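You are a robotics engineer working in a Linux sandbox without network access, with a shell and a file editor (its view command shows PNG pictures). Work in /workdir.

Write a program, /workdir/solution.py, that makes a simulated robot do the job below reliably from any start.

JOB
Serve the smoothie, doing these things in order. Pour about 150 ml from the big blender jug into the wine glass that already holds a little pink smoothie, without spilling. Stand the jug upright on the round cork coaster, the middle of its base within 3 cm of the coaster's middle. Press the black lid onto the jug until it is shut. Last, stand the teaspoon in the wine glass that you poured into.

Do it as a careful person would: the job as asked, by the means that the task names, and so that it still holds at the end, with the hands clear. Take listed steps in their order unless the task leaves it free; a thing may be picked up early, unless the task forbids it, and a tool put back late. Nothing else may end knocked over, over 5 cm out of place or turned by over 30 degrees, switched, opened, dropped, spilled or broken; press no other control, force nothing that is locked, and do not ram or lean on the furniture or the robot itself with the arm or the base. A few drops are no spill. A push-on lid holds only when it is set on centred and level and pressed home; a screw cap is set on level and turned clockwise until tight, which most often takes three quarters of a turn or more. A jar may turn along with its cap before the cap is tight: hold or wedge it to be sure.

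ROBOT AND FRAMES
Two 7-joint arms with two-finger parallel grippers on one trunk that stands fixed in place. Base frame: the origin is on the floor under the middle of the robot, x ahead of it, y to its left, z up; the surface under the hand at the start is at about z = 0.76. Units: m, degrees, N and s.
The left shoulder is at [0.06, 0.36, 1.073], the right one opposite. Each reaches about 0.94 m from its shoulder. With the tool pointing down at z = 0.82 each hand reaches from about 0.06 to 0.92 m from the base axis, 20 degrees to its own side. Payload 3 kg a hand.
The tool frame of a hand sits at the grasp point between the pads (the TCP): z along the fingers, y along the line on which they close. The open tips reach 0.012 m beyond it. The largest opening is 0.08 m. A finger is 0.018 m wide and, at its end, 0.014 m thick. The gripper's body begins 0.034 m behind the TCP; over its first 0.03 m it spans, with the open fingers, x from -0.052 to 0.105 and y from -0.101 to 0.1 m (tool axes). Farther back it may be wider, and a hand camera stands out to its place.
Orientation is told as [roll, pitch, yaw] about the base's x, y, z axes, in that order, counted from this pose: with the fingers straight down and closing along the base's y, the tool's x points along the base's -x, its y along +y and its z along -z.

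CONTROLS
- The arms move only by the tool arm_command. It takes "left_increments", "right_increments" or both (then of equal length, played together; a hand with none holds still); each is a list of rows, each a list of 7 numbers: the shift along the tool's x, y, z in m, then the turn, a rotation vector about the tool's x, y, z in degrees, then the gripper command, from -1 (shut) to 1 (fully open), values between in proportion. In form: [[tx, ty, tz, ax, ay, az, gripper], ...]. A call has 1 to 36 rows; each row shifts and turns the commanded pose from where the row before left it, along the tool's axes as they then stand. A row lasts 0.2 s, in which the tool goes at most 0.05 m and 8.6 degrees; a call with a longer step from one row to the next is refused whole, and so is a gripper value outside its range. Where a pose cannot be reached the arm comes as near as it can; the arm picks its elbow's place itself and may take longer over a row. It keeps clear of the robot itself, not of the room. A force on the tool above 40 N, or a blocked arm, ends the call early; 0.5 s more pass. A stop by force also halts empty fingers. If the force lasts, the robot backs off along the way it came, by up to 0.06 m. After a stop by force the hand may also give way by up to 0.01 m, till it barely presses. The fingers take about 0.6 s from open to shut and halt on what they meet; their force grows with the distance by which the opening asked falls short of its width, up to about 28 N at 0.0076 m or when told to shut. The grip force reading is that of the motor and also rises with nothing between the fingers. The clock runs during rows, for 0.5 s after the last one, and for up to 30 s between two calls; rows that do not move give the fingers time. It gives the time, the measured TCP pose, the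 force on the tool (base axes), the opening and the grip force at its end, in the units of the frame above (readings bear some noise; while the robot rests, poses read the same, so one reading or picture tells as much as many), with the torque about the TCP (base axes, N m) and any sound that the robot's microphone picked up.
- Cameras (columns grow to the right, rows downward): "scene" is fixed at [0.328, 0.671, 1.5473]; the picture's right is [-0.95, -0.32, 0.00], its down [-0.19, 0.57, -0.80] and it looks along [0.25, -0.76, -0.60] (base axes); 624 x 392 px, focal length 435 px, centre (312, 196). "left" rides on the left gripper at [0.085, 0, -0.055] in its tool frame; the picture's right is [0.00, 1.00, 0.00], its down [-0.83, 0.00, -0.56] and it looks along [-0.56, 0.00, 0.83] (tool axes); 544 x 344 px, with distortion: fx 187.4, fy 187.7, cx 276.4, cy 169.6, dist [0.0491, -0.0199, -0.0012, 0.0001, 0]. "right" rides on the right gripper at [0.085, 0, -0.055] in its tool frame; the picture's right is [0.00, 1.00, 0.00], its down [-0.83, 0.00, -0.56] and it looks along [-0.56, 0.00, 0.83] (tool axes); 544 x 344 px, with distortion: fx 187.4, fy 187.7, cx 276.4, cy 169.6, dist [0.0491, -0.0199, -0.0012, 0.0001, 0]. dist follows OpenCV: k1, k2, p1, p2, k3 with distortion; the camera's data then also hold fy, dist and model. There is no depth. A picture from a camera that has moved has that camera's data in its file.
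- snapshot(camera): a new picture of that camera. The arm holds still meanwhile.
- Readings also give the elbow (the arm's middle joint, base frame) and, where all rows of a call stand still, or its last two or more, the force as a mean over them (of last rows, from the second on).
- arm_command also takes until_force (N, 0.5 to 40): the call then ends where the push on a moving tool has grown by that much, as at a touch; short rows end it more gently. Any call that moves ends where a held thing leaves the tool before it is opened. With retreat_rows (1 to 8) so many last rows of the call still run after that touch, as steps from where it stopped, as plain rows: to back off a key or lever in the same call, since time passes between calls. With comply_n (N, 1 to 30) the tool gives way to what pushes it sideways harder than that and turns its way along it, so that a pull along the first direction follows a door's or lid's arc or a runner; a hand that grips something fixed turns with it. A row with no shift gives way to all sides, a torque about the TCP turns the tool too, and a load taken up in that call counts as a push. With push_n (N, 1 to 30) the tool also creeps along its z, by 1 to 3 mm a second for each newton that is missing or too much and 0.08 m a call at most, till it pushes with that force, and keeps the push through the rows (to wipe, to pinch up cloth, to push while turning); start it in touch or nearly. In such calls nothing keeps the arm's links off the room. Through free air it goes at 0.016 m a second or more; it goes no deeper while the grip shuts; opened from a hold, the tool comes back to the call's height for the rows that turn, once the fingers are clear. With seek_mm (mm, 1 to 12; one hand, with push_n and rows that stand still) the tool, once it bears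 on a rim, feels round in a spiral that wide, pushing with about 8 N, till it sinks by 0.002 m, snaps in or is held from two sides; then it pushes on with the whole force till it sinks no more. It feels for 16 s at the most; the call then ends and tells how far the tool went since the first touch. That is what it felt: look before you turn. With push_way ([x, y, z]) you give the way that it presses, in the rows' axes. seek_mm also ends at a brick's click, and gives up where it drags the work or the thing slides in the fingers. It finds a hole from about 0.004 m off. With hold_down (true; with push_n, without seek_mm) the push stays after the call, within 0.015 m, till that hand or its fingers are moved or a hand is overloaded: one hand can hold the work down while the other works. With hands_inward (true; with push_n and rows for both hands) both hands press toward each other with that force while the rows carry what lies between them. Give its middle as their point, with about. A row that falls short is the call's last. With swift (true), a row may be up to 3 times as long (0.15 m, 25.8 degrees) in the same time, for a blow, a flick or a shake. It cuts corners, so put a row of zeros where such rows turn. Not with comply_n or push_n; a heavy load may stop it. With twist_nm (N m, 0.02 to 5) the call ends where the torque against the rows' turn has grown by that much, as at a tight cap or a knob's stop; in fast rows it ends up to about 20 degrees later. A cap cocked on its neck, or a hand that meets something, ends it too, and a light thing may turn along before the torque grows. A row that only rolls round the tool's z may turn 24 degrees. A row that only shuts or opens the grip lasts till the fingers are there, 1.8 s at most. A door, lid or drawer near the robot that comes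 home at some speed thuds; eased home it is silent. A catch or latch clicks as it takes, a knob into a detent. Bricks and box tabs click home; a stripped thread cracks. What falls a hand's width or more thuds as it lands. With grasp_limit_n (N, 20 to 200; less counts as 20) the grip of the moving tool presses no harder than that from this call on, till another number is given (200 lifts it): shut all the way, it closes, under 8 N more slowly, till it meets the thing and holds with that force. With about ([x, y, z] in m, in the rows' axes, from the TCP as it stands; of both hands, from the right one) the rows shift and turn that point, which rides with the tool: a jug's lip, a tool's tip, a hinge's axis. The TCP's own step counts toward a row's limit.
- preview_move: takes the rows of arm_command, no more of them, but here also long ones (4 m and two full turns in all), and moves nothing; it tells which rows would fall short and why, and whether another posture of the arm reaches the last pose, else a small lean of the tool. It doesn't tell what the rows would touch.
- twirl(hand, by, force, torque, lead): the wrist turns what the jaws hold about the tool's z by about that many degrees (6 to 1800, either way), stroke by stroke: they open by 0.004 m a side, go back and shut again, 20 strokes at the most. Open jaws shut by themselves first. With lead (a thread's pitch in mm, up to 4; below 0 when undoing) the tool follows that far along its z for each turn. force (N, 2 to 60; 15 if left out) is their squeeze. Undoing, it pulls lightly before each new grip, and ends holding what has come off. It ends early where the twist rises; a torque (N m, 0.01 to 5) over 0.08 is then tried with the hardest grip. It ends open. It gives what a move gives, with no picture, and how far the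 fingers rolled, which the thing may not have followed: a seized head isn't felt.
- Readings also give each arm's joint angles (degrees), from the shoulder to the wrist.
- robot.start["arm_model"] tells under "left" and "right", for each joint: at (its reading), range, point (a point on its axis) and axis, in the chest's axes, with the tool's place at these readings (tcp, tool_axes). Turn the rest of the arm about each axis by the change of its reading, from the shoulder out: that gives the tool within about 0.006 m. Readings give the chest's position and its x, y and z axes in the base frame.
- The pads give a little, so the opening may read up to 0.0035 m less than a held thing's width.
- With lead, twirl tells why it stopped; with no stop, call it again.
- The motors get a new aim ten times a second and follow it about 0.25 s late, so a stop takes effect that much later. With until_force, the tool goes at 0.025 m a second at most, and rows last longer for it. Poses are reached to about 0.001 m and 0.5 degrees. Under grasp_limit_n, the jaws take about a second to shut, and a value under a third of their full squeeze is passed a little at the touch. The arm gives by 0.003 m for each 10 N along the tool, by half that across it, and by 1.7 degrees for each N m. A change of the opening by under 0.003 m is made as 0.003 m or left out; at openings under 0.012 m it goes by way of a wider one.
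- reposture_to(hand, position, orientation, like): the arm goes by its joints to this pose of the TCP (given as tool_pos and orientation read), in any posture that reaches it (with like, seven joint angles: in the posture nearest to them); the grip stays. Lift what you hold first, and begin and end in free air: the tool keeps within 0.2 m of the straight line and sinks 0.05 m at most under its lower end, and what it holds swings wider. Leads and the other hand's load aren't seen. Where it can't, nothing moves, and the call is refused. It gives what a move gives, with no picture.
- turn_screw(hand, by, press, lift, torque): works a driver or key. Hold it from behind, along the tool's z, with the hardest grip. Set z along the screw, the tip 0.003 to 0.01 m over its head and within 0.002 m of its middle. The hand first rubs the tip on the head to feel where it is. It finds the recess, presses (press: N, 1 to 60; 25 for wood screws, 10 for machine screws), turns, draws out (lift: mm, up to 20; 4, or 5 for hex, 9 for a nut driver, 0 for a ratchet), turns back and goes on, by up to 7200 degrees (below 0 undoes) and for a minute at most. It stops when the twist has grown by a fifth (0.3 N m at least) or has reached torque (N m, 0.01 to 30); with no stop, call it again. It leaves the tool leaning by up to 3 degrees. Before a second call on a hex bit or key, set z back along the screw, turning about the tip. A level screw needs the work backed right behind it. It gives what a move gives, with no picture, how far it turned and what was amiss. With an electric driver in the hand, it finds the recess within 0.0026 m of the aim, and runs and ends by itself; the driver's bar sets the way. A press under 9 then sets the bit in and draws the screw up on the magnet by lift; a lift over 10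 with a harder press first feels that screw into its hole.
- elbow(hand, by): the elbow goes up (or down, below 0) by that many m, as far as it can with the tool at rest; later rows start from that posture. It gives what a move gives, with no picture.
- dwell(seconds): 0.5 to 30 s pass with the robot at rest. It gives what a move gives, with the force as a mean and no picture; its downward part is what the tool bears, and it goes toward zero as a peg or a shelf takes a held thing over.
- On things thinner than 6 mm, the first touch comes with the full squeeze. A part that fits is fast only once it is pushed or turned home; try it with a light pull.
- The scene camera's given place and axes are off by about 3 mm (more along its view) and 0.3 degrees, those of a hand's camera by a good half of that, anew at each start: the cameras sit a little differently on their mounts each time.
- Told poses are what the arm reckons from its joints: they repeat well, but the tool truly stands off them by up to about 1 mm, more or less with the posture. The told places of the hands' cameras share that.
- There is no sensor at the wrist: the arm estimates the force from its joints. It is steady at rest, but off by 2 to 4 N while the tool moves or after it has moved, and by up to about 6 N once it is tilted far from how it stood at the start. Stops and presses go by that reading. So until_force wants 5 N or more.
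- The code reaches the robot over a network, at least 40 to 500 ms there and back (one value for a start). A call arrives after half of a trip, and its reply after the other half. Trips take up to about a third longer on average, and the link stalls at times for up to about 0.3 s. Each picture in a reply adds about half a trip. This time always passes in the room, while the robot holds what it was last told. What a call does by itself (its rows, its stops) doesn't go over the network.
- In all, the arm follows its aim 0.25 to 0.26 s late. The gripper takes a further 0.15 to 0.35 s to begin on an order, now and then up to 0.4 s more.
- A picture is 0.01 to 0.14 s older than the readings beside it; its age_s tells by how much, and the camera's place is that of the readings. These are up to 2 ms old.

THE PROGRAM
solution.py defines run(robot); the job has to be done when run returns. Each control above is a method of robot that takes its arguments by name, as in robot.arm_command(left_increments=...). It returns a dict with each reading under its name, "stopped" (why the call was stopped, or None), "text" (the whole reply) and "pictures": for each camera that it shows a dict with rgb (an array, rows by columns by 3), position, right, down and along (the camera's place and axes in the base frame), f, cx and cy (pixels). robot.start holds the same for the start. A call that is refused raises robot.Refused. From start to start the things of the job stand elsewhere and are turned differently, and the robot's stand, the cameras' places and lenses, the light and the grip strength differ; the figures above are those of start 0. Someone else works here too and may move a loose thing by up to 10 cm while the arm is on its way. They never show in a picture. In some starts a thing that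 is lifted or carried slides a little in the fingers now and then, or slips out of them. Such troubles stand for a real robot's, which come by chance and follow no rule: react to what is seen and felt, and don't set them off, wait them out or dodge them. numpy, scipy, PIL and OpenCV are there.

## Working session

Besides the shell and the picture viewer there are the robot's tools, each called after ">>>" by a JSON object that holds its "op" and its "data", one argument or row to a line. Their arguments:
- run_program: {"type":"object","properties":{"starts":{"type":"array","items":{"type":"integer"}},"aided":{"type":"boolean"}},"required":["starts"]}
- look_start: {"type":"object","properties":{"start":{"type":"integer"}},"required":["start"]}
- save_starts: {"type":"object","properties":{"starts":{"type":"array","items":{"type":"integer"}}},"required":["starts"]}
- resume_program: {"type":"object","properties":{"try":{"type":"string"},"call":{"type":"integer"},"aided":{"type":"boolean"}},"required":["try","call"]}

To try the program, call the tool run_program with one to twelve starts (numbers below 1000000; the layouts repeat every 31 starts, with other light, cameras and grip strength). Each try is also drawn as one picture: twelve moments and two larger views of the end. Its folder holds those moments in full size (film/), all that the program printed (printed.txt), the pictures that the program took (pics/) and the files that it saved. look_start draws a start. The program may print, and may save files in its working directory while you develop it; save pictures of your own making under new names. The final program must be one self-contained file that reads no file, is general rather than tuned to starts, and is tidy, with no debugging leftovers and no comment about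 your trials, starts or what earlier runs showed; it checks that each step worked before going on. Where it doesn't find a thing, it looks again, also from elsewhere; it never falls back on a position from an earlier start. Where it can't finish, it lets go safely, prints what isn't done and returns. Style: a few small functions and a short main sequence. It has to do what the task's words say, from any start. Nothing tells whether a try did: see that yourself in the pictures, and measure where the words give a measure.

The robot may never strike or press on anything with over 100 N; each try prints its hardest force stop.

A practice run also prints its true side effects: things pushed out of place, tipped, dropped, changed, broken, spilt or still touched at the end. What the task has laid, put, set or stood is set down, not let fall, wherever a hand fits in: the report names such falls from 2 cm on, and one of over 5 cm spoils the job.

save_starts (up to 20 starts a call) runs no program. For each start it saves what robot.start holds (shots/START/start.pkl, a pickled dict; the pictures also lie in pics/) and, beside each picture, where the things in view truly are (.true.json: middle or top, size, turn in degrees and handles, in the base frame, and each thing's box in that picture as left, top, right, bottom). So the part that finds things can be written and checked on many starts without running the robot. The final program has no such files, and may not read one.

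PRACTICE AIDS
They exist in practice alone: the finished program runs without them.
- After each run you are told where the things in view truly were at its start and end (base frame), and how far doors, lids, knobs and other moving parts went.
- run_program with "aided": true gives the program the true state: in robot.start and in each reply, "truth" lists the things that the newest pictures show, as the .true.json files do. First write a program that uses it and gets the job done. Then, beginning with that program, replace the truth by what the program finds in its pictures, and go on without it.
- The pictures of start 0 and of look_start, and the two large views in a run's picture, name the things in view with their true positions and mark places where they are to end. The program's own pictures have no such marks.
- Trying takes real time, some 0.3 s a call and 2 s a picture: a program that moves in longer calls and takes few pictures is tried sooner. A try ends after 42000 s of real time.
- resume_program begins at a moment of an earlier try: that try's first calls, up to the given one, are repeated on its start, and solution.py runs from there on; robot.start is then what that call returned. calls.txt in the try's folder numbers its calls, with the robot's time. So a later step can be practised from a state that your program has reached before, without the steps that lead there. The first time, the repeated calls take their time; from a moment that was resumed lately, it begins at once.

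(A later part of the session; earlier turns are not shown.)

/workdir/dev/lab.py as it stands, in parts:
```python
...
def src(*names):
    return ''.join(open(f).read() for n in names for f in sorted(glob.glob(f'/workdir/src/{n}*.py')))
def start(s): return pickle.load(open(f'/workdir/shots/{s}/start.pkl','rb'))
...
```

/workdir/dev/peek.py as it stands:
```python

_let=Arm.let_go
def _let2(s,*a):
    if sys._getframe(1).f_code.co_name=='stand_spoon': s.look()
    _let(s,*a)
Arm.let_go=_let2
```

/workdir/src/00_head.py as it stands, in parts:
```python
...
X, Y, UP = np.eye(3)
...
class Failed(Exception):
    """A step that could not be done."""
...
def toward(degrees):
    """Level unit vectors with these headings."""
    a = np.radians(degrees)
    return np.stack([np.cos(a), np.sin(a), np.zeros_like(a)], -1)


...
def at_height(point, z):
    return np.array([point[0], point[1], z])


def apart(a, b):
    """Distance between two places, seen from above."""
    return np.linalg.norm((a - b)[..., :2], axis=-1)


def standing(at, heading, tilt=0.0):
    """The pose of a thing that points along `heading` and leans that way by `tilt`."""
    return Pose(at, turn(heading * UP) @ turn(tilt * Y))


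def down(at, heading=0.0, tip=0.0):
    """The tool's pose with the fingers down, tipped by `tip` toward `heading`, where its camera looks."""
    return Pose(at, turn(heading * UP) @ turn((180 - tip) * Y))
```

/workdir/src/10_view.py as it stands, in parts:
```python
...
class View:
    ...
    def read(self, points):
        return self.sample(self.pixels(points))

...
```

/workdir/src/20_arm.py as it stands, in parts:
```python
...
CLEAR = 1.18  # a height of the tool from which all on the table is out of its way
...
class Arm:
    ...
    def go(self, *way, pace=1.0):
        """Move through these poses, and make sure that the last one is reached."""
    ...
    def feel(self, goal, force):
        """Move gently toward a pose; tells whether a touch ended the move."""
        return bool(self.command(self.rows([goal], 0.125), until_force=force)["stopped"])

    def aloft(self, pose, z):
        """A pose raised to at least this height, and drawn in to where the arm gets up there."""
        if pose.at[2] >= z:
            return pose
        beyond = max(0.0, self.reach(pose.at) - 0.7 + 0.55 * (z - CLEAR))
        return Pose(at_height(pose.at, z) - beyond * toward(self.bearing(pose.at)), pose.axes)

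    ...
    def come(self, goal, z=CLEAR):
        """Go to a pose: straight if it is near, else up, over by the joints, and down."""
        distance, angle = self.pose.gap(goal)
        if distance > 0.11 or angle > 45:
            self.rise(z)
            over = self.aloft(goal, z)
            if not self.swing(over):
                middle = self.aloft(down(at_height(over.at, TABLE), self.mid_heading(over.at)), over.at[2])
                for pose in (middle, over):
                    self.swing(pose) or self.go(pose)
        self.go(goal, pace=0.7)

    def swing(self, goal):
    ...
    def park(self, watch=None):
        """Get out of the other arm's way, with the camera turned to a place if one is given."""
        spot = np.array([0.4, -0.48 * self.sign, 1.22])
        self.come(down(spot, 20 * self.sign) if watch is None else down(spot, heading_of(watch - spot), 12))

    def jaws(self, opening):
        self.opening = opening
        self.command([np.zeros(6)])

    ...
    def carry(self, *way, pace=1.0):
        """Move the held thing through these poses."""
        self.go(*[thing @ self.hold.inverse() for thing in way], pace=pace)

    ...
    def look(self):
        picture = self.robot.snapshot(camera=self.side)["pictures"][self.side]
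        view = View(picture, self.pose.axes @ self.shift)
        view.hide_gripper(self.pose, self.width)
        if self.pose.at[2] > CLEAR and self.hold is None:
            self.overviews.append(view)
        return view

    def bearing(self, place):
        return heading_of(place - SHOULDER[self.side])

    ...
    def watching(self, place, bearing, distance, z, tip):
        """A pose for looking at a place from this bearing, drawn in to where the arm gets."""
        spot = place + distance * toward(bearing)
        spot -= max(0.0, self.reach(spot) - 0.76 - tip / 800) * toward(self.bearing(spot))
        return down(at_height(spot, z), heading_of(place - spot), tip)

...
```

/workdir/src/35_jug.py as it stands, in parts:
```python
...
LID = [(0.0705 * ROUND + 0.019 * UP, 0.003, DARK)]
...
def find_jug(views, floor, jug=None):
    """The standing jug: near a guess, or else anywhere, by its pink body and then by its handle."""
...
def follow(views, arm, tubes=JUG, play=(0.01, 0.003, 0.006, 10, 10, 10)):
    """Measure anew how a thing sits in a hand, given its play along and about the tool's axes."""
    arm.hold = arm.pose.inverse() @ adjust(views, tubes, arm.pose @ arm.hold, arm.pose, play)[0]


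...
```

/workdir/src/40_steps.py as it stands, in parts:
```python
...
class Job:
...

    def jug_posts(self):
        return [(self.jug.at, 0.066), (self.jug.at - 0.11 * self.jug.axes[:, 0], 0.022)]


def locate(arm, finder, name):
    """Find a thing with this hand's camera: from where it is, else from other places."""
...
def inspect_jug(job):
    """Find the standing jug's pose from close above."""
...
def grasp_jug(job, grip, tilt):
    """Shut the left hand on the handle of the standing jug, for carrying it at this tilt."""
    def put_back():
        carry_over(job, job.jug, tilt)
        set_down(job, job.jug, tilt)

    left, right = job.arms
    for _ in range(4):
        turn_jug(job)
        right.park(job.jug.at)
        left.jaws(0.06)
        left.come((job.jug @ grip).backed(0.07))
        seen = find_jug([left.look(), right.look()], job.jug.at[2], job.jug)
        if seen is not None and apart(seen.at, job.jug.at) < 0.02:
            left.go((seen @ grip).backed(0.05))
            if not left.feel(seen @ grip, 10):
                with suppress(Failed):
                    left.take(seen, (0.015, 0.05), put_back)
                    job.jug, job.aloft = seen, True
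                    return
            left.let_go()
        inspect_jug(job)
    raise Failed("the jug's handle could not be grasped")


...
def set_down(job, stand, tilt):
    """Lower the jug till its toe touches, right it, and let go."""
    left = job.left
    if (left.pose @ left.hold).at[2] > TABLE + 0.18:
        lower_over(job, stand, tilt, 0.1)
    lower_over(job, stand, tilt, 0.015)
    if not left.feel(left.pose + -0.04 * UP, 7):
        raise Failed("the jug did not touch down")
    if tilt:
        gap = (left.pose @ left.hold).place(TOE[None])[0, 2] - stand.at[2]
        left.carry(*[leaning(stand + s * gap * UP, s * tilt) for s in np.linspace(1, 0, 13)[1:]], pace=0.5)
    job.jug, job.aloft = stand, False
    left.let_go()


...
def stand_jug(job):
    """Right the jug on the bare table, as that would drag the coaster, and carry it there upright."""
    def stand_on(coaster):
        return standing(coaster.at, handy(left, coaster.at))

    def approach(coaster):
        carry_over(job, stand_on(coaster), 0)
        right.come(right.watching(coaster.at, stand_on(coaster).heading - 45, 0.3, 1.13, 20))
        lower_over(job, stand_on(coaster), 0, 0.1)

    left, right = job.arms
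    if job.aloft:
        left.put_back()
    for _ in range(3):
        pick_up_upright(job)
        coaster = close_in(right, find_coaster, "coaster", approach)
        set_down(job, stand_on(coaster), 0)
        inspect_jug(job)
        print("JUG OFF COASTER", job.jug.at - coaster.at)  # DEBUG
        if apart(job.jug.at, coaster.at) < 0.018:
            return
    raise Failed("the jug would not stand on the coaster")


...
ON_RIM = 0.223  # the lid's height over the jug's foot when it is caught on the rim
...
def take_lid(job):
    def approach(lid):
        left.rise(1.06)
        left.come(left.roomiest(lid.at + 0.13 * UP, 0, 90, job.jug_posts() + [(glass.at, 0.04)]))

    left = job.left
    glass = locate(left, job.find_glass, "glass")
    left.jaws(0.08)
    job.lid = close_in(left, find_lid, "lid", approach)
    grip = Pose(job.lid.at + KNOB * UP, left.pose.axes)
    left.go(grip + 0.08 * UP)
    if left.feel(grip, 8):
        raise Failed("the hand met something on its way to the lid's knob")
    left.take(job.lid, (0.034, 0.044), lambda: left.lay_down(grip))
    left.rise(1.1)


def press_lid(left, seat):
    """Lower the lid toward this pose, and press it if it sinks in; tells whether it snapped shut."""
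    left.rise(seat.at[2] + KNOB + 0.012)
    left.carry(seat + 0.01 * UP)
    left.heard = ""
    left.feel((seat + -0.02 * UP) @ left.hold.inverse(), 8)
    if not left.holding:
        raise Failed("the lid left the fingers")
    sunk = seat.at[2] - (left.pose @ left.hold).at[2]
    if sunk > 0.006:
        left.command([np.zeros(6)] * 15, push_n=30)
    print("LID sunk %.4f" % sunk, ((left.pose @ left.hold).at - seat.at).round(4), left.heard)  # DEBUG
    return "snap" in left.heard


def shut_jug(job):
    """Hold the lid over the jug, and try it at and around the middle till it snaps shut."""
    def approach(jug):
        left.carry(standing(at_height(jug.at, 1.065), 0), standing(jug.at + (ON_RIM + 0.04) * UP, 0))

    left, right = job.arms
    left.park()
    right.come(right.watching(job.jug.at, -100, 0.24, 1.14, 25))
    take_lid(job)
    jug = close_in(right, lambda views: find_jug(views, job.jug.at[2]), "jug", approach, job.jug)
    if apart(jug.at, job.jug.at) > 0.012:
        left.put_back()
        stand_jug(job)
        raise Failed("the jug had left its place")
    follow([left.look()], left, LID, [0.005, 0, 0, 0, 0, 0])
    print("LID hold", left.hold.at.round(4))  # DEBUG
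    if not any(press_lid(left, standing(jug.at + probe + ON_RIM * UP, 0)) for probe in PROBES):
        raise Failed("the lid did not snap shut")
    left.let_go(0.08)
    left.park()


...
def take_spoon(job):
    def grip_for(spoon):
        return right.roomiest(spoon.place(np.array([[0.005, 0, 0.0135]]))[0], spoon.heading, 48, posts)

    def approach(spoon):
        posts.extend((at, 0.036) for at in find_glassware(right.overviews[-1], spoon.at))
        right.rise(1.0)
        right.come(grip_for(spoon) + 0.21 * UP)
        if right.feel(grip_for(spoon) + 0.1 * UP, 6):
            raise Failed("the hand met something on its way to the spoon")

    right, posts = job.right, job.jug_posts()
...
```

```bash
cd /workdir && cat > dev/ed.py <<'E'
def sub(f,a,b):
    s=open(f).read(); assert s.count(a)==1,(f,a,s.count(a)); open(f,'w').write(s.replace(a,b))
def cut(f,a,b,new):
    s=open(f).read(); i=s.index(a); j=s.index(b,i); open(f,'w').write(s[:i]+new+s[j:])
V,A,R,J,S=('/workdir/src/'+n for n in('10_view.py','20_arm.py','30_round.py','35_jug.py','40_steps.py'))
E
cd dev && python3 - <<'E'
from ed import *
sub(A,'''    def aloft(self, pose, z):''','''    def ease(self, goal):
        """Move gently to a pose that should be free, and go back if it isn't."""
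        start = self.pose
        if self.feel(goal, 11):
            self.go(start, pace=0.5)
            raise Failed(f"the {self.side} hand met something on its way")

    def aloft(self, pose, z):''')
sub(A,'''        self.go(goal, pace=0.7)
''','''        if goal.at[2] < CLEAR - 0.1:
            self.ease(goal)
        self.go(goal, pace=0.7)
''')
sub(S,'''        right.come(grip_for(spoon) + 0.21 * UP)
        if right.feel(grip_for(spoon) + 0.1 * UP, 6):
            raise Failed("the hand met something on its way to the spoon")
''','''        right.come(grip_for(spoon) + 0.1 * UP)
''')
sub(S,'''    if left.feel(grip, 8):
        raise Failed("the hand met something on its way to the lid's knob")
''','''    left.ease(grip)
''')
sub(S,'''    if job.aloft:
        left.put_back()
    for _''','''    if job.aloft:
        left.put_back()
    else:
        inspect_jug(job)
    for _''')
sub(S,'''        seen = find_jug([left.look(), right.look()], job.jug.at[2], job.jug)
        if seen is not None and apart(seen.at, job.jug.at) < 0.02:
''','''        if seen := job.jug_in_place(left, right):
''')
sub(S,'''    def jug_posts(self):''','''    def jug_in_place(self, *arms):
        """The jug's exact pose as these hands see it; None if it isn't about where it should be."""
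        jug = find_jug([arm.look() for arm in arms], self.jug.at[2], self.jug)
        return jug if jug and apart(jug.at, self.jug.at) < 0.016 else None

    def jug_posts(self):''')
sub(S,'if sunk > 0.006:','if sunk > 0.003:')
cut(S,'def shut_jug','    follow([left.look()], left, LID','''def sight_rim(job):
    """The jug's exact pose, seen from where the lid goes on; if it has left the coaster, it is put back."""
    left, right = job.arms
    for _ in range(2):
        left.park()
        right.come(right.watching(job.jug.at, -100, 0.24, 1.14, 25))
        left.come(down(job.jug.at + 0.33 * UP))
        if jug := job.jug_in_place(left, right):
            return jug
        stand_jug(job)
    raise Failed("the jug does not stay on the coaster")


def shut_jug(job):
    """Hold the lid over the jug, and try it at and around the middle till it snaps shut."""
    left, right = job.arms
    middle = sight_rim(job).at
    middle = middle - 0.0015 * toward(left.bearing(middle))  # the arm gives way outward as it presses
    take_lid(job)
    left.carry(standing(at_height(middle, 1.065), 0), standing(middle + (ON_RIM + 0.04) * UP, 0))
    if not job.jug_in_place(right):
        raise Failed("the jug has been moved")
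''')
sub(S,'standing(jug.at + probe + ON_RIM * UP, 0)','standing(middle + probe + ON_RIM * UP, 0)')
sub(S,'''    left = job.left
    glass = locate(left, job.find_glass, "glass")
    left.jaws(0.08)
''','''    left = job.left
    left.park()
    glass = locate(left, job.find_glass, "glass")
    left.jaws(0.08)
''')
E
cd ..; ./mk.sh dev/log.py dev/quiet.py dev/peek.py
```

```text
(no output)
```

>>> {"op": "run_program", "data": {
  "starts": [52,42,45,60],
  "aided": true
}}

```text
start 52: the program ran to its end; ended at 457 s after 228 calls; force stops 0; side effects: none; picture: runs/041_start52/film.png
truly, at the start (base frame, m): blender jug middle [0.62, -0.081, 0.873], turned 90.0 degrees; wine glass middle [0.919, 0.254, 0.86], turned 26.0 degrees; coaster middle [0.646, 0.132, 0.763], turned 166.0 degrees; teaspoon middle [0.559, -0.289, 0.767], turned 69.0 degrees; wine glass middle [0.725, -0.245, 0.86], turned -90.0 degrees
truly, at the end (base frame, m): blender jug middle [0.621, 0.147, 0.879], turned -33.0 degrees; wine glass middle [0.919, 0.254, 0.86], turned 26.0 degrees; coaster middle [0.647, 0.132, 0.763], turned 166.0 degrees; teaspoon middle [0.626, -0.258, 0.767], turned 73.0 degrees
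truly, parts that move: blender speed dial turns from 0 (shut) to 90 (open) degrees: 0 at the start, 0 to 0 on the way, 0 at the end
PLACE [ 0.48 -0.02  0.76] 0.0 0.029 0.0
POUR tilt 59.9 missing 150 miss [-1.  2. -0.]
POUR tilt 63.4 missing 125 miss [ 0.  2. -5.]
POUR tilt 67.0 missing 63 miss [-0.  2. -7.]
POUR tilt 69.6 missing 25 miss [-2. -1. -4.]
POUR tilt 71.5 missing 2 miss [ 1. -0. -2.]
JUG OFF COASTER [0.0017 0.0005 0.    ]
LID hold [-0.0012  0.0003  0.0353]
LID sunk 0.0101 [ 0.0018 -0.0005 -0.0135] snap
SPOON skew 9 [array([ 0.717, -0.343,  0.76 ])]
Trouble: the right hand's fingers did not shut on what they should.
Trouble: the right hand met something on its way.
Trouble: the right hand met something on its way.
Not done: standing the spoon in the glass.

start 42: the program ran to its end; ended at 447 s after 238 calls; force stops 0; side effects: none; picture: runs/041_start42/film.png
truly, at the start (base frame, m): blender jug middle [0.636, 0.045, 0.873], turned 90.0 degrees; wine glass middle [0.858, 0.114, 0.86], turned 79.0 degrees; coaster middle [0.456, 0.09, 0.763], turned -115.0 degrees; teaspoon middle [0.488, -0.084, 0.767], turned 111.0 degrees; wine glass middle [0.725, -0.195, 0.86], turned -90.0 degrees
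truly, at the end (base frame, m): blender jug middle [0.423, 0.103, 0.879], turned -20.0 degrees; wine glass middle [0.858, 0.114, 0.86], turned 79.0 degrees; coaster middle [0.451, 0.09, 0.763], turned -116.0 degrees; teaspoon middle [0.844, 0.11, 0.923], turned 5.0 degrees; blender lid middle [0.452, 0.084, 1.0], turned -90.0 degrees
PLACE [0.56 0.08 0.76] -1.0 0.015 0.001
POUR tilt 59.8 missing 150 miss [-1.  1. -1.]
POUR tilt 63.3 missing 103 miss [-2. -2. -4.]
POUR tilt 67.8 missing 25 miss [-0. -0. -6.]
POUR tilt 69.1 missing 5 miss [-1. -1. -4.]
JUG OFF COASTER [0.     0.0024 0.    ]
LID hold [-0.001   0.0004  0.0337]
LID sunk 0.0103 [ 0.0018 -0.0009 -0.012 ] snap
SPOON skew 25 []
REFUSED 219 reposture_to it found no way there; nothing moved 
REFUSED 220 reposture_to it found no way there; nothing moved 
The smoothie is served.

start 45: the program ran to its end; ended at 454 s after 243 calls; force stops 0; side effects: none; picture: runs/041_start45/film.png
truly, at the start (base frame, m): blender jug middle [0.655, -0.09, 0.873], turned 90.0 degrees; wine glass middle [0.815, 0.081, 0.86], turned 171.0 degrees; coaster middle [0.66, 0.113, 0.763], turned 42.0 degrees; teaspoon middle [0.55, -0.455, 0.767], turned -126.0 degrees; wine glass middle [0.725, -0.245, 0.86], turned -90.0 degrees
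truly, at the end (base frame, m): blender jug middle [0.637, 0.133, 0.879], turned -35.0 degrees; wine glass middle [0.815, 0.081, 0.86], turned 171.0 degrees; coaster middle [0.661, 0.113, 0.763], turned 42.0 degrees; teaspoon middle [0.8, 0.084, 0.923], turned -18.0 degrees; blender lid middle [0.662, 0.108, 1.0], turned -89.0 degrees; paper straw middle [0.795, 0.435, 0.868], turned 145.0 degrees; paper straw middle [0.802, 0.441, 0.868], turned 134.0 degrees; paper straw middle [0.823, 0.386, 0.868], turned -84.0 degrees; paper straw middle [0.835, 0.389, 0.868], turned -50.0 degrees; paper straw middle [0.842, 0.437, 0.868], turned 48.0 degrees; paper straw middle [0.842, 0.396, 0.868], turned -37.0 degrees; paper straw middle [0.847, 0.403, 0.868], turned -26.0 degrees; paper straw middle [0.848, 0.426, 0.868], turned 15.0 degrees; paper straw middle [0.85, 0.412, 0.868], turned -14.0 degrees
truly, parts that move: blender speed dial turns from 0 (shut) to 90 (open) degrees: 0 at the start, 0 to 0 on the way, 0 at the end; blender pulse button slides from 0 (shut) to 3 (open) mm: -0 at the start, -0 to -0 on the way, -0 at the end
PLACE [0.52 0.16 0.76] 1.0 0.027 -0.005
POUR tilt 60.4 missing 150 miss [-3. -3. -1.]
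POUR tilt 63.8 missing 117 miss [-0. -0. -5.]
POUR tilt 68.3 missing 49 miss [ 2.  3. -5.]
POUR tilt 69.3 missing 20 miss [-3. -1. -4.]
POUR tilt 70.5 missing 11 miss [ 2.  9. -4.]
POUR tilt 72.1 missing 0 miss [ 3.  9. -3.]
JUG OFF COASTER [0.0006 0.0004 0.    ]
LID hold [-0.0007 -0.      0.0356]
LID sunk 0.0108 [ 0.001  -0.0009 -0.0137] snap
SPOON skew -1 [array([ 0.621, -0.505,  0.76 ])]
REFUSED 223 reposture_to it found no way there; nothing moved 
The smoothie is served.

start 60: the program ran to its end; ended at 479 s after 236 calls; force stops 0; side effects: none; picture: runs/041_start60/film.png
truly, at the start (base frame, m): blender jug middle [0.597, -0.011, 0.873], turned 90.0 degrees; wine glass middle [0.822, 0.167, 0.86], turned 123.0 degrees; coaster middle [0.418, 0.007, 0.763], turned -69.0 degrees; teaspoon middle [0.513, -0.263, 0.767], turned -95.0 degrees; wine glass middle [0.675, -0.245, 0.86], turned -90.0 degrees; blender lid middle [0.478, 0.292, 0.782], turned -90.0 degrees; paper straw middle [0.745, 0.435, 0.868], turned 145.0 degrees; paper straw middle [0.752, 0.441, 0.868], turned 134.0 degrees; paper straw middle [0.773, 0.386, 0.868], turned -84.0 degrees; paper straw middle [0.785, 0.39, 0.868], turned -50.0 degrees; paper straw middle [0.792, 0.396, 0.868], turned -37.0 degrees
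truly, at the end (base frame, m): blender jug middle [0.396, 0.025, 0.879], turned -35.0 degrees; wine glass middle [0.822, 0.167, 0.86], turned 123.0 degrees; coaster middle [0.419, 0.007, 0.763], turned -69.0 degrees; teaspoon middle [0.805, 0.171, 0.924], turned -11.0 degrees
PLACE [0.48 0.16 0.76] 1.0 0.026 0.008
POUR tilt 59.9 missing 150 miss [-0. -3.  0.]
POUR tilt 63.3 missing 122 miss [-0.  4. -5.]
POUR tilt 67.2 missing 58 miss [ 0.  2. -7.]
POUR tilt 67.2 missing 35 miss [-1. 10. -8.]
POUR tilt 68.5 missing 20 miss [ 0.  6. -5.]
POUR tilt 70.3 missing 8 miss [ 2.  3. -3.]
JUG OFF COASTER [ 0.0045 -0.0002  0.    ]
LID hold [-0.0018  0.0005  0.0354]
LID sunk 0.0118 [ 0.0013 -0.0017 -0.0135] snap
SPOON skew 2 [array([ 0.671, -0.344,  0.76 ])]
REFUSED 220 reposture_to it found no way there; nothing moved 
The smoothie is served.
```

```bash
cd /workdir && wc -l src/*.py && cat src/00_head.py src/10_view.py src/20_arm.py
```

```text
  100 src/00_head.py
  104 src/10_view.py
  180 src/20_arm.py
  104 src/30_round.py
  109 src/35_jug.py
  511 src/40_steps.py
 1108 total
"""Serve the smoothie: pour 150 ml, stand the jug on the coaster, shut it, put the spoon in the glass.

The right hand turns the jug on the table, and then lends its camera while the left hand
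pours. Things are found by laying outlines of their known shapes over the pictures.
"""
from contextlib import suppress

import cv2
import numpy as np
from scipy.interpolate import CubicSpline
from scipy.spatial.transform import Rotation

TABLE = 0.76
X, Y, UP = np.eye(3)
SHOULDER = {"left": np.array([0.06, 0.36, 1.073]), "right": np.array([0.06, -0.36, 1.073])}


class Failed(Exception):
    """A step that could not be done."""


# ---------------------------------------------------------------- geometry

class Pose:
    """A place and three axes (as columns), or a stack of such."""

    def __init__(self, at, axes):
        self.at, self.axes = np.asarray(at, float), np.asarray(axes, float)

    @property
    def heading(self):
        return heading_of(self.axes[:, 1]) - 90

    @property
    def tilt(self):
        return np.degrees(np.arccos(min(1.0, self.axes[2, 2])))

    def place(self, points):
        return self.at[..., None, :] + points @ self.axes.swapaxes(-1, -2)

    def __matmul__(self, other):
        return Pose(self.at + (self.axes @ other.at[..., None])[..., 0], self.axes @ other.axes)

    def __add__(self, shift):
        return Pose(self.at + shift, self.axes)

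    def inverse(self):
        return Pose(-self.at @ self.axes, self.axes.T)

    def backed(self, distance):
        return self + -distance * self.axes[:, 2]

    def gap(self, other):
        """Distance and angle to another pose."""
        turning = Rotation.from_matrix(self.axes.T @ other.axes)
        return np.linalg.norm(other.at - self.at), np.degrees(turning.magnitude())


def unit(v):
    return v / np.linalg.norm(v, axis=-1, keepdims=True)


def turn(degrees):
    """The rotation for a rotation vector."""
    return Rotation.from_rotvec(degrees, degrees=True).as_matrix()


def toward(degrees):
    """Level unit vectors with these headings."""
    a = np.radians(degrees)
    return np.stack([np.cos(a), np.sin(a), np.zeros_like(a)], -1)


def heading_of(v):
    return np.degrees(np.arctan2(v[..., 1], v[..., 0]))


def wrapped(degrees, around=0.0):
    return around + (degrees - around + 180) % 360 - 180


def at_height(point, z):
    return np.array([point[0], point[1], z])


def apart(a, b):
    """Distance between two places, seen from above."""
    return np.linalg.norm((a - b)[..., :2], axis=-1)


def standing(at, heading, tilt=0.0):
    """The pose of a thing that points along `heading` and leans that way by `tilt`."""
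    return Pose(at, turn(heading * UP) @ turn(tilt * Y))


def down(at, heading=0.0, tip=0.0):
    """The tool's pose with the fingers down, tipped by `tip` toward `heading`, where its camera looks."""
    return Pose(at, turn(heading * UP) @ turn((180 - tip) * Y))


# ---------------------------------------------------------------- pictures

PINK, BLUE, DARK, PALE = range(4)
ROUND = toward(np.arange(0.0, 360.0, 10.0))
COMPASS = ROUND[:, :2].astype(np.float32)
TABLE_GRID = np.mgrid[0.3:1.05:0.01, -0.55:0.5:0.01, TABLE:TABLE:1j].reshape(3, -1).T


class View:
    """A picture whose pinkness, blueness, darkness and paleness can be read at points of the room."""

    def __init__(self, picture, shift=0.0):
        self.picture = picture
        self.eye = np.array(picture["position"]) + shift
        self.axes = np.array([picture[k] for k in ("right", "down", "along")]).T
        r, g, b = cv2.split(cv2.GaussianBlur(picture["rgb"].astype(np.float32), (0, 0), 0.7))
        total = r + g + b + 30
        self.colours = cv2.merge([(r + b - 2 * g) / total, (b - (r + g) / 2) / total, -np.log(total) / 5, np.log(b + 20)])

    def pixels(self, points):
        c = self.picture
        x, y, z = np.moveaxis(((points - self.eye) @ self.axes).astype(np.float32), -1, 0)
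        z = np.maximum(z, np.hypot(x, y) / 2)
        x, y = x / z, y / z
        k1, k2, p1, p2, k3 = (float(k) for k in c.get("dist", [0] * 5))
        r2 = x * x + y * y
        radial = 1 + r2 * (k1 + r2 * (k2 + r2 * k3))
        u = x * radial + 2 * p1 * x * y + p2 * (r2 + 2 * x * x)
        v = y * radial + 2 * p2 * x * y + p1 * (r2 + 2 * y * y)
        return np.stack([c["f"] * u + c["cx"], c.get("fy", c["f"]) * v + c["cy"]], -1).astype(np.float32) - 0.5

    def sample(self, pixels):
        """The colours at these pixels; NaN where nothing can be seen."""
        grid = pixels.reshape(len(pixels), -1, 2)
        seen = cv2.remap(self.colours, grid, None, cv2.INTER_LINEAR, borderValue=(np.nan,) * 4)
        return seen.reshape(*pixels.shape[:-1], 4)

    def read(self, points):
        return self.sample(self.pixels(points))

    def across_outline(self, body, share):
        """The colours inside and outside the outline of a convex body, by this share of its size."""
        pixels = self.pixels(body)
        corners = np.take_along_axis(pixels, (COMPASS @ pixels.swapaxes(1, 2)).argmax(-1)[..., None], 1)
        middle = corners.mean(1, keepdims=True)
        spokes = (corners + np.roll(corners, 1, 1)) / 2 - middle
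        return self.sample(middle + spokes * (1 - share)), self.sample(middle + spokes * (1 + share))

    def room(self, points):
        """How far around each point there is nothing between the camera and bare wood."""
        table = self.read(TABLE_GRID[None])[0]
        wood = np.median(table[table[:, BLUE] <= np.nanpercentile(table[:, BLUE], 25)], 0)
        bare = (likeness(self.colours, wood[PINK], wood[BLUE], 0.05) > 0.37).astype(np.uint8)
        bare = cv2.morphologyEx(bare, cv2.MORPH_CLOSE, np.ones((3, 3), np.uint8))
        pixels = cv2.remap(cv2.distanceTransform(bare, cv2.DIST_L2, 3), self.pixels(points), None, cv2.INTER_LINEAR)
        return pixels * ((points - self.eye) @ self.axes[:, 2]) / self.picture["f"]

    def hide(self, corners):
        outline = cv2.convexHull(self.pixels(corners).round().astype(np.int32))
        cv2.fillConvexPoly(self.colours, outline, (np.nan,) * 4)

    def hide_gripper(self, tool, width):
        for side in (-1, 1):
            finger = [[x, side * (width / 2 + y), z] for x in (-0.012, 0.012)
                      for y, z in ((-0.002, 0.014), (0.016, 0.014), (-0.002, -0.012), (0.012, -0.036), (0.03, -0.03))]
            self.hide(tool.place(np.array(finger)))
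        self.colours[-32:] = np.nan


def likeness(colours, pink, blue, slack):
    return np.exp(-((colours[..., PINK] - pink) ** 2 + (colours[..., BLUE] - blue) ** 2) / slack ** 2)


def vote(values, scale):
    """Mean of soft votes from -1 to 1 along the last axis; unseen points abstain."""
    return np.nan_to_num(np.tanh(values / scale)).mean(-1)


def search(score, start, spread, rounds=8, count=250):
    """The best parameters near `start` and their score: each round of draws is shaped like the best of the last."""
    draws = np.random.default_rng(0)
    best = np.array(start, float)
    steps = spread * draws.uniform(-1, 1, (count, len(best)))
    for _ in range(rounds):
        top = steps[np.argsort(score(best + steps))[-count // 8:]]
        best += top.mean(0)
        steps = draws.normal(size=(count, len(top))) @ (top - top.mean(0) / 2) / np.sqrt(len(top))
    return best, score(best[None])[0]


def camera_shift(picture, tool, width):
    """How far a hand's camera sits off its told place (tool axes), from the edges of the pads."""
    view = View(picture)
    steps = np.linspace(-0.007, 0.007, 8)
    edge = np.array([[0.0083, 0.0095, s + 0.0027] for s in steps] + [[s - 0.0007, 0.008, -0.0063] for s in steps])

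    def score(shifts):
        def dark(outward):
            one = edge + (width / 2 + outward) * Y
            return view.read(tool.place(np.r_[one, one * [1, -1, 1]] - shifts[:, None]))[..., DARK]
        return vote(dark(-0.0008) - dark(0.0008), 0.2)
    return search(score, np.zeros(3), [0.006] * 3, count=800)[0]


# ---------------------------------------------------------------- arms

CLEAR = 1.18  # a height of the tool from which all on the table is out of its way
# The outline of a hand with its camera, seen along the fingers.
HAND = np.array([[x, y, 0] for x, half in ((-0.052, 0.03), (-0.035, 0.101), (0.035, 0.101), (0.07, 0.025), (0.105, 0.025))
                 for y in np.linspace(-half, half, 9)])


class Arm:
    def __init__(self, robot, side):
        self.robot, self.side = robot, side
        self.sign = 1 if side == "right" else -1  # the arms are mirror images
        self.opening = 0.08
        self.hold = self.put_back = None
        self.heard, self.overviews = "", []
        self.note(robot.start)
        self.shift = camera_shift(robot.start["pictures"][side], self.pose, self.width)

    def note(self, reply):
        turned = Rotation.from_euler("xyz", reply[self.side + "_orientation"], degrees=True)
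        self.pose = Pose(reply[self.side + "_tool_pos"], turned.as_matrix() @ turn(180 * Y))
        self.width = reply[self.side + "_gripper_width"]
        self.heard += reply.get("heard") or ""
        return reply

    @property
    def holding(self):
        return self.hold is not None and self.width > 0.001

    def command(self, rows, **options):
        grip = self.opening / 0.04 - 1
        rows = [[float(v) for v in (*row, grip)] for row in rows]
        for first in range(0, len(rows), 36):
            reply = self.note(self.robot.arm_command(**{self.side + "_increments": rows[first:first + 36]}, **options))
            if reply["stopped"]:
                break
        return reply

    def rows(self, way, pace):
        """Rows through these poses; at pace 1 a row covers up to 0.04 m and 8 degrees."""
        rows = []
        for here, there in zip([self.pose] + way, way):
            distance, angle = here.gap(there)
            count = int(max(distance / 0.04, angle / 8) / pace) + 1
            turning = Rotation.from_matrix(here.axes.T @ there.axes).as_rotvec(degrees=True) / count
            rows += [[*(there.at - here.at) @ here.axes @ turn(k * turning) / count, *turning] for k in range(count)]
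        return rows

    def go(self, *way, pace=1.0):
        """Move through these poses, and make sure that the last one is reached."""
        for leg in (way, way[-1:], way[-1:]):
            distance, angle = self.pose.gap(way[-1])
            if len(leg) == 1 and distance < 0.002 and angle < 0.8:
                return
            if stopped := self.command(self.rows(list(leg), pace))["stopped"]:
                raise Failed(f"the {self.side} hand was {stopped}")
        distance, angle = self.pose.gap(way[-1])
        if distance > 0.015 or angle > 5:
            raise Failed(f"the {self.side} hand can't reach where it should")

    def feel(self, goal, force):
        """Move gently toward a pose; tells whether a touch ended the move."""
        return bool(self.command(self.rows([goal], 0.125), until_force=force)["stopped"])

    def ease(self, goal):
        """Move gently to a pose that should be free, and go back if it isn't."""
        start = self.pose
        if self.feel(goal, 11):
            self.go(start, pace=0.5)
            raise Failed(f"the {self.side} hand met something on its way")

    def aloft(self, pose, z):
        """A pose raised to at least this height, and drawn in to where the arm gets up there."""
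        if pose.at[2] >= z:
            return pose
        beyond = max(0.0, self.reach(pose.at) - 0.7 + 0.55 * (z - CLEAR))
        return Pose(at_height(pose.at, z) - beyond * toward(self.bearing(pose.at)), pose.axes)

    def rise(self, z=CLEAR):
        if self.pose.at[2] < z - 0.01:
            self.go(self.aloft(self.pose, z))

    def come(self, goal, z=CLEAR):
        """Go to a pose: straight if it is near, else up, over by the joints, and down."""
        distance, angle = self.pose.gap(goal)
        if distance > 0.11 or angle > 45:
            self.rise(z)
            over = self.aloft(goal, z)
            if not self.swing(over):
                middle = self.aloft(down(at_height(over.at, TABLE), self.mid_heading(over.at)), over.at[2])
                for pose in (middle, over):
                    self.swing(pose) or self.go(pose)
        if goal.at[2] < CLEAR - 0.1:
            self.ease(goal)
        self.go(goal, pace=0.7)

    def swing(self, goal):
        """Go to a pose by the joints; tells whether a way was found."""
        angles = Rotation.from_matrix(goal.axes @ turn(180 * Y)).as_euler("xyz", degrees=True)
        with suppress(self.robot.Refused):
            return self.note(self.robot.reposture_to(hand=self.side, position=goal.at.tolist(),
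                                                     orientation=angles.tolist(), like=self.posture(goal)))

    def posture(self, goal):
        """Rough joint angles for a pose, with the elbow up and the wrist not flipped."""
        if goal.axes[2, 2] > -0.05 and goal.axes[2, 0] > 0:
            return [43 + self.sign * self.bearing(goal.at), 20, -17, 120, -90, 76, 10]
        roll = self.sign * (self.bearing(goal.at) - goal.heading)
        return [self.sign * self.bearing(goal.at), 0, 0, 100, 0, 90, wrapped(roll, -45)]

    def mid_heading(self, place):
        """The hand's heading over a place with the wrist in the middle of its range."""
        return self.bearing(place) + 45 * self.sign

    def can_head(self, heading, place):
        """The heading nearest to this one that the wrist can take over a place."""
        middle = self.mid_heading(place)
        return np.clip(wrapped(heading, middle), middle - 155, middle + 155)

    def park(self, watch=None):
        """Get out of the other arm's way, with the camera turned to a place if one is given."""
        spot = np.array([0.4, -0.48 * self.sign, 1.22])
        self.come(down(spot, 20 * self.sign) if watch is None else down(spot, heading_of(watch - spot), 12))

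    def jaws(self, opening):
        self.opening = opening
        self.command([np.zeros(6)])

    def take(self, thing, widths, put_back):
        """Shut the fingers on a thing; note how it sits in them, and how to get rid of it safely."""
        self.jaws(0)
        if not widths[0] < self.width < widths[1]:
            raise Failed(f"the {self.side} hand's fingers did not shut on what they should")
        self.hold, self.put_back = self.pose.inverse() @ thing, put_back

    def carry(self, *way, pace=1.0):
        """Move the held thing through these poses."""
        self.go(*[thing @ self.hold.inverse() for thing in way], pace=pace)

    def let_go(self, opening=0.06):
        """Open the fingers and draw them back."""
        self.jaws(opening)
        self.hold = None
        self.go(self.pose.backed(0.07), pace=0.5)

    def lay_down(self, pose):
        """Bring what is held down from above, till it touches or the tool is at this pose, and let go."""
        self.come(Pose(at_height(pose.at, CLEAR), pose.axes), CLEAR + 0.05)
        self.feel(pose, 6)
        self.let_go()

    def look(self):
        picture = self.robot.snapshot(camera=self.side)["pictures"][self.side]
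        view = View(picture, self.pose.axes @ self.shift)
        view.hide_gripper(self.pose, self.width)
        if self.pose.at[2] > CLEAR and self.hold is None:
            self.overviews.append(view)
        return view

    def bearing(self, place):
        return heading_of(place - SHOULDER[self.side])

    def reach(self, place):
        return apart(place, SHOULDER[self.side])

    def watching(self, place, bearing, distance, z, tip):
        """A pose for looking at a place from this bearing, drawn in to where the arm gets."""
        spot = place + distance * toward(bearing)
        spot -= max(0.0, self.reach(spot) - 0.76 - tip / 800) * toward(self.bearing(spot))
        return down(at_height(spot, z), heading_of(place - spot), tip)

    def roomiest(self, place, heading, slack, posts):
        """The pose over a place, within `slack` of a heading, that keeps the hand off posts (place, radius)."""
        headings = self.can_head(np.arange(0.0, 360.0, 3.0), place)
        skews = abs(wrapped(headings - heading))
        hands = down(place, headings[:, None]).place(HAND)
        room = np.min([apart(hands, at).min(1) - radius for at, radius in posts], 0)
        return down(place, headings[np.argmax(np.minimum(room, 0.02) - skews / 5000 - (skews > slack))])
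```

```bash
cd /workdir && cat src/30_round.py src/35_jug.py
```

```text
# ---------------------------------------------------------------- finding the round things

# Inner radius of the wine glass by height over the table, from the bottom of its bowl to its mouth.
BOWL_HEIGHTS = np.array([94, 100, 108, 116, 125, 135, 145, 155, 165, 180, 200]) / 1000
BOWL_RADII = np.array([0, 19, 27.5, 32.3, 35.3, 36.9, 37.3, 37, 36.3, 34.7, 32.3]) / 1000
A_LITTLE = 0.118  # the level in the glass before pouring


def rings(radii, heights):
    """Points on circles round the z axis."""
    points = np.asarray(radii)[..., None, None] * ROUND + np.asarray(heights)[..., None, None] * UP
    return points.reshape(*points.shape[:-3], -1, 3)


def outline_score(views, body, judge, share):
    """A function that tells, for places of a convex body, what the judge makes of the colours across its outline."""
    return lambda at: np.mean([np.nan_to_num(judge(*view.across_outline(at[:, None] + body, share))).mean(-1)
                               for view in views], 0)


def fit_round(views, body, match, edge):
    """Where on the table a round body fits best, and how well: first by its colours, then by its edge."""
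    rough = TABLE_GRID[outline_score(views, body, match, 0.25)(TABLE_GRID).argmax()]
    at = search(outline_score(views, body, edge, 0.07), rough, [0.01, 0.01, 0], count=100)[0]
    return at, outline_score(views, body, match, 0.15)(at[None])[0]


def smoothie_body(level):
    heights = BOWL_HEIGHTS[0] + (np.asarray(level)[..., None] - BOWL_HEIGHTS[0]) * np.linspace(0, 1, 6) ** 2
    return rings(np.interp(heights, BOWL_HEIGHTS, BOWL_RADII), heights)


def pink_edge(inside, outside):
    return np.tanh((inside - outside)[..., PINK] / 0.2)


def pale_edge(inside, outside):
    return np.tanh((inside - outside)[..., PALE] / 0.15)


def blue_edge(inside, outside):
    return np.tanh((inside - outside)[..., BLUE] / 0.04)


def believed(pose, fit, least):
    return pose if fit > least else None


def pink_spot(inside, outside):
    return likeness(inside, 0.16, -0.03, 0.12) * (outside[..., PINK] < 0.08) - (outside[..., PINK] > 0.12)


def find_glass(views, level):
    """The glass: a spot of the smoothie's colour and shape, in a clear bowl, which red fruit lacks."""
    spot = outline_score(views, smoothie_body(level), pink_spot, 0.3)
    bowl = outline_score(views, smoothie_body(0.2), blue_edge, 0.12)

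    def score(places):
        return 0.75 * spot(places) + 0.25 * bowl(places)
    rough = TABLE_GRID[score(TABLE_GRID).argmax()]
    at = search(outline_score(views, smoothie_body(level), pink_edge, 0.07), rough, [0.01, 0.01, 0], count=100)[0]
    return believed(standing(at, 0), score(at[None])[0], 0.65)


def find_coaster(views):
    def match(inside, outside):
        even = likeness(inside - np.roll(inside, 7, -2), 0.0, 0.0, 0.02)
        return even * likeness(inside, 0.0, -0.14, 0.08) * blue_edge(inside, outside)
    at, fit = fit_round(views, rings([0.05], [0.005]), match, blue_edge)
    return believed(standing(at + 0.006 * UP, 0), fit, 0.27)


def find_lid(views):
    def edge(inside, outside):
        return np.tanh((inside - outside)[..., DARK] / 0.14)

    def match(inside, outside):
        return likeness(inside, 0.0, 0.0, 0.1) * edge(inside, outside)
    at, fit = fit_round(views, rings([0.0735, 0.0735], [0.016, 0.022]), match, edge)
    return believed(standing(at, 0), fit, 0.3)


def find_glassware(view, place):
    """The clear glasses round a place: a tumbler by its dark rim, an empty wine glass by its pale bowl."""
    places = place + np.mgrid[-0.17:0.17:0.004, -0.17:0.17:0.004, 0:0:1j].reshape(3, -1).T
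    inside, rim, outside = (view.read(places[:, None] + rings([r], [0.15]))[..., DARK] for r in (0.024, 0.031, 0.038))
    tumbler = vote(rim - np.maximum(inside, outside), 0.03)
    bowl = outline_score([view], smoothie_body(0.2), blue_edge, 0.12)(places)
    return [places[fit.argmax()] for fit, least in ((tumbler, 0.3), (bowl, 0.7)) if fit.max() > least]


def measure_glass(view, glass, level):
    """The glass's exact place and the level in it, seen from the side; None if it isn't about there."""
    def score(trials):
        body = smoothie_body(trials[:, 3]) + trials[:, None, :3]
        return np.nan_to_num(pink_edge(*view.across_outline(body, 0.06))).mean(-1)
    *at, level = search(score, [*glass.at, level], [0.008, 0.008, 0, 0.03], rounds=9)[0]
    fit = outline_score([view], smoothie_body(level), pink_spot, 0.25)(np.array([at]))[0]
    return believed((standing(at, 0), level), fit, 0.55)


def millilitres(level):
    heights = np.linspace(BOWL_HEIGHTS[0], level, 200)
    return 1e6 * np.pi * np.mean(np.interp(heights, BOWL_HEIGHTS, BOWL_RADII) ** 2) * (level - heights[0])


# ---------------------------------------------------------------- finding the jug and the spoon

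def handle_line():
    knots = np.array([[-72, -95, -114, -120, -118, -113.5, -102.5, -84.5, -62], [0] * 9,
                      [204, 205.5, 193, 168, 140, 114, 93.5, 79, 72]]).T / 1000
    return CubicSpline(np.arange(9), knots)(np.linspace(0, 8, 25))


# The jug's parts as tubes, with the spout along x: middle line, radii, and the colour that shows the edge.
WALL = np.linspace(0.045, 0.215, 18)
HANDLE = (handle_line(), 0.0105, PALE)
JUG = [(WALL[:, None] * UP, 0.0516 + 0.091 * WALL, PALE),
       (WALL[:13, None] * UP, 0.045 + 0.091 * WALL[:13], PINK),
       (0.07 * ROUND[2:-1] + 0.222 * UP, 0.004, PALE),
       (0.036 * ROUND[::2] + 0.016 * UP, 0.016, DARK), HANDLE]
LID = [(0.0705 * ROUND + 0.019 * UP, 0.003, DARK)]


def tube_outline(centres, radii, eye):
    """Points on the outline of a tube as seen from `eye`, and their outward normals."""
    steps, radii = np.gradient(centres, axis=0), np.broadcast_to(radii, len(centres))[:, None]
    axis, slope = unit(steps), -np.gradient(radii, axis=0) / np.linalg.norm(steps, axis=1, keepdims=True)
    along = ((eye - centres) * axis).sum(1, keepdims=True)
    across = eye - centres - along * axis
    facing = (radii - slope * along) / np.linalg.norm(across, axis=1, keepdims=True)
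    sideways = np.sqrt(np.maximum(0, 1 - slope ** 2 - facing ** 2)) * np.cross(axis, unit(across))
    normals = slope * axis + facing * unit(across) + np.array([sideways, -sideways])
    return (centres + radii * normals).reshape(-1, 3), normals.reshape(-1, 3) * np.tile(sideways.any(1), 2)[:, None]


def edge_score(views, tubes, near, blur):
    """A function that tells, for poses close to `near`, how well the tubes' outlines lie on edges."""
    probes = []
    for view in views:
        eye = near.inverse().place(view.eye[None])[0]
        for centres, radii, colour in tubes:
            points, normals = tube_outline(centres, radii, eye)
            steps = normals * np.maximum(blur, np.linalg.norm(points - eye, axis=1, keepdims=True) / 200)
            probes.append((view, points - steps, points + steps, colour))

    def score(poses):
        return np.mean([vote((view.read(poses.place(inner)) - view.read(poses.place(outer)))[..., colour], 0.05)
                        for view, inner, outer, colour in probes], 0)
    return score


def adjust(views, tubes, pose, pivot, spread):
    """Fit a pose by shifts along and turns about a pivot's axes, each of about that spread; tells the fit too."""
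    def moved(shares):
        change = shares * spread
        return pivot @ Pose(change[..., :3], turn(change[..., 3:])) @ (pivot.inverse() @ pose)

    best = np.zeros(6)
    for blur, reach in ((0.005, 1.0), (0.0025, 0.5), (0.001, 0.25)):
        edges = edge_score(views, tubes, moved(best), blur)
        best, fit = search(lambda shares: edges(moved(shares)) - 0.003 * (shares ** 2).sum(-1), best, reach, 7, 200)
    return moved(best), fit


def find_jug(views, floor, jug=None):
    """The standing jug: near a guess, or else anywhere, by its pink body and then by its handle."""
    if jug is None:
        places = TABLE_GRID + (floor - TABLE) * UP
        at = places[np.argmax(outline_score(views, rings([0.05, 0.058], [0.05, 0.14]), pink_edge, 0.25)(places)
                              + outline_score(views, rings([0.056, 0.074], [0.05, 0.222]), pale_edge, 0.06)(places))]
        jug = adjust(views, JUG[:-1], standing(at, 0), standing(at, 0), [0.012, 0.012, 0, 0, 0, 0])[0]
        jug = max((standing(jug.at, heading) for heading in range(-180, 180, 3)),
                  key=lambda pose: edge_score(views, [HANDLE], pose, 0.002)(Pose(pose.at[None], pose.axes[None]))[0])
    return believed(*adjust(views, JUG, jug, jug, [0.008, 0.008, 0, 0, 0, 6]), 0.4 if len(views) == 1 else 0.2)


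def follow(views, arm, tubes=JUG, play=(0.01, 0.003, 0.006, 10, 10, 10)):
    """Measure anew how a thing sits in a hand, given its play along and about the tool's axes."""
    arm.hold = arm.pose.inverse() @ adjust(views, tubes, arm.pose @ arm.hold, arm.pose, play)[0]


# The spoon from the tip of its bowl to the end of its handle, which points along x.
SPOON_LINE = np.linspace(-0.066, 0.068, 28)[:, None] * X + 0.008 * UP
SPOON_RADII = np.interp(SPOON_LINE[:, 0], [-0.07, -0.06, -0.045, -0.032, -0.018, 0.01, 0.065],
                        [0.003, 0.011, 0.0145, 0.012, 0.003, 0.0025, 0.0045])


def find_spoon(views):
    """The lying spoon: a grey bowl on the wood, with a grey handle that has wood on both sides."""
    def grey(inside, outside):
        return likeness(outside, -0.03, -0.2, 0.1) * np.tanh((inside - outside)[..., BLUE] / 0.08)

    def bowl(inside, outside):
        return likeness(inside, 0.0, -0.02, 0.12) * grey(inside, outside)

    def laid(trials):
        """The poses for trials that give the place of the bowl and the heading."""
        return Pose(trials * [1, 1, 0] + TABLE * UP + 0.045 * toward(trials[..., 2]), turn(trials[..., 2:] * UP))

    def score(trials):
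        poses, margin, fits = laid(trials), (SPOON_RADII + 0.007)[:, None] * Y, []
        for view in views:
            middle, one, other = (view.read(poses.place(SPOON_LINE + side * margin)) for side in (0, -1, 1))
            fits.append(np.nan_to_num(np.minimum(grey(middle, one), grey(middle, other))).mean(-1))
        return np.mean(fits, 0) * on_bowl(trials * [1, 1, 0] + TABLE * UP)

    on_bowl = outline_score(views, rings([0.012, 0.012], [0.003, 0.009]) * [1.5, 1.5, 1], bowl, 0.6)
    trials = np.array([[x, y, heading] for x, y, _ in TABLE_GRID[np.argsort(on_bowl(TABLE_GRID))[-60:]]
                       for heading in range(0, 360, 4)])
    best, fit = search(score, trials[score(trials).argmax()], [0.008, 0.008, 6])
    spoon = adjust(views, [(SPOON_LINE, SPOON_RADII, BLUE)], laid(best), laid(best), [0.008, 0.004, 0, 0, 0, 4])[0]
    return believed(spoon, fit, 0.28)
```

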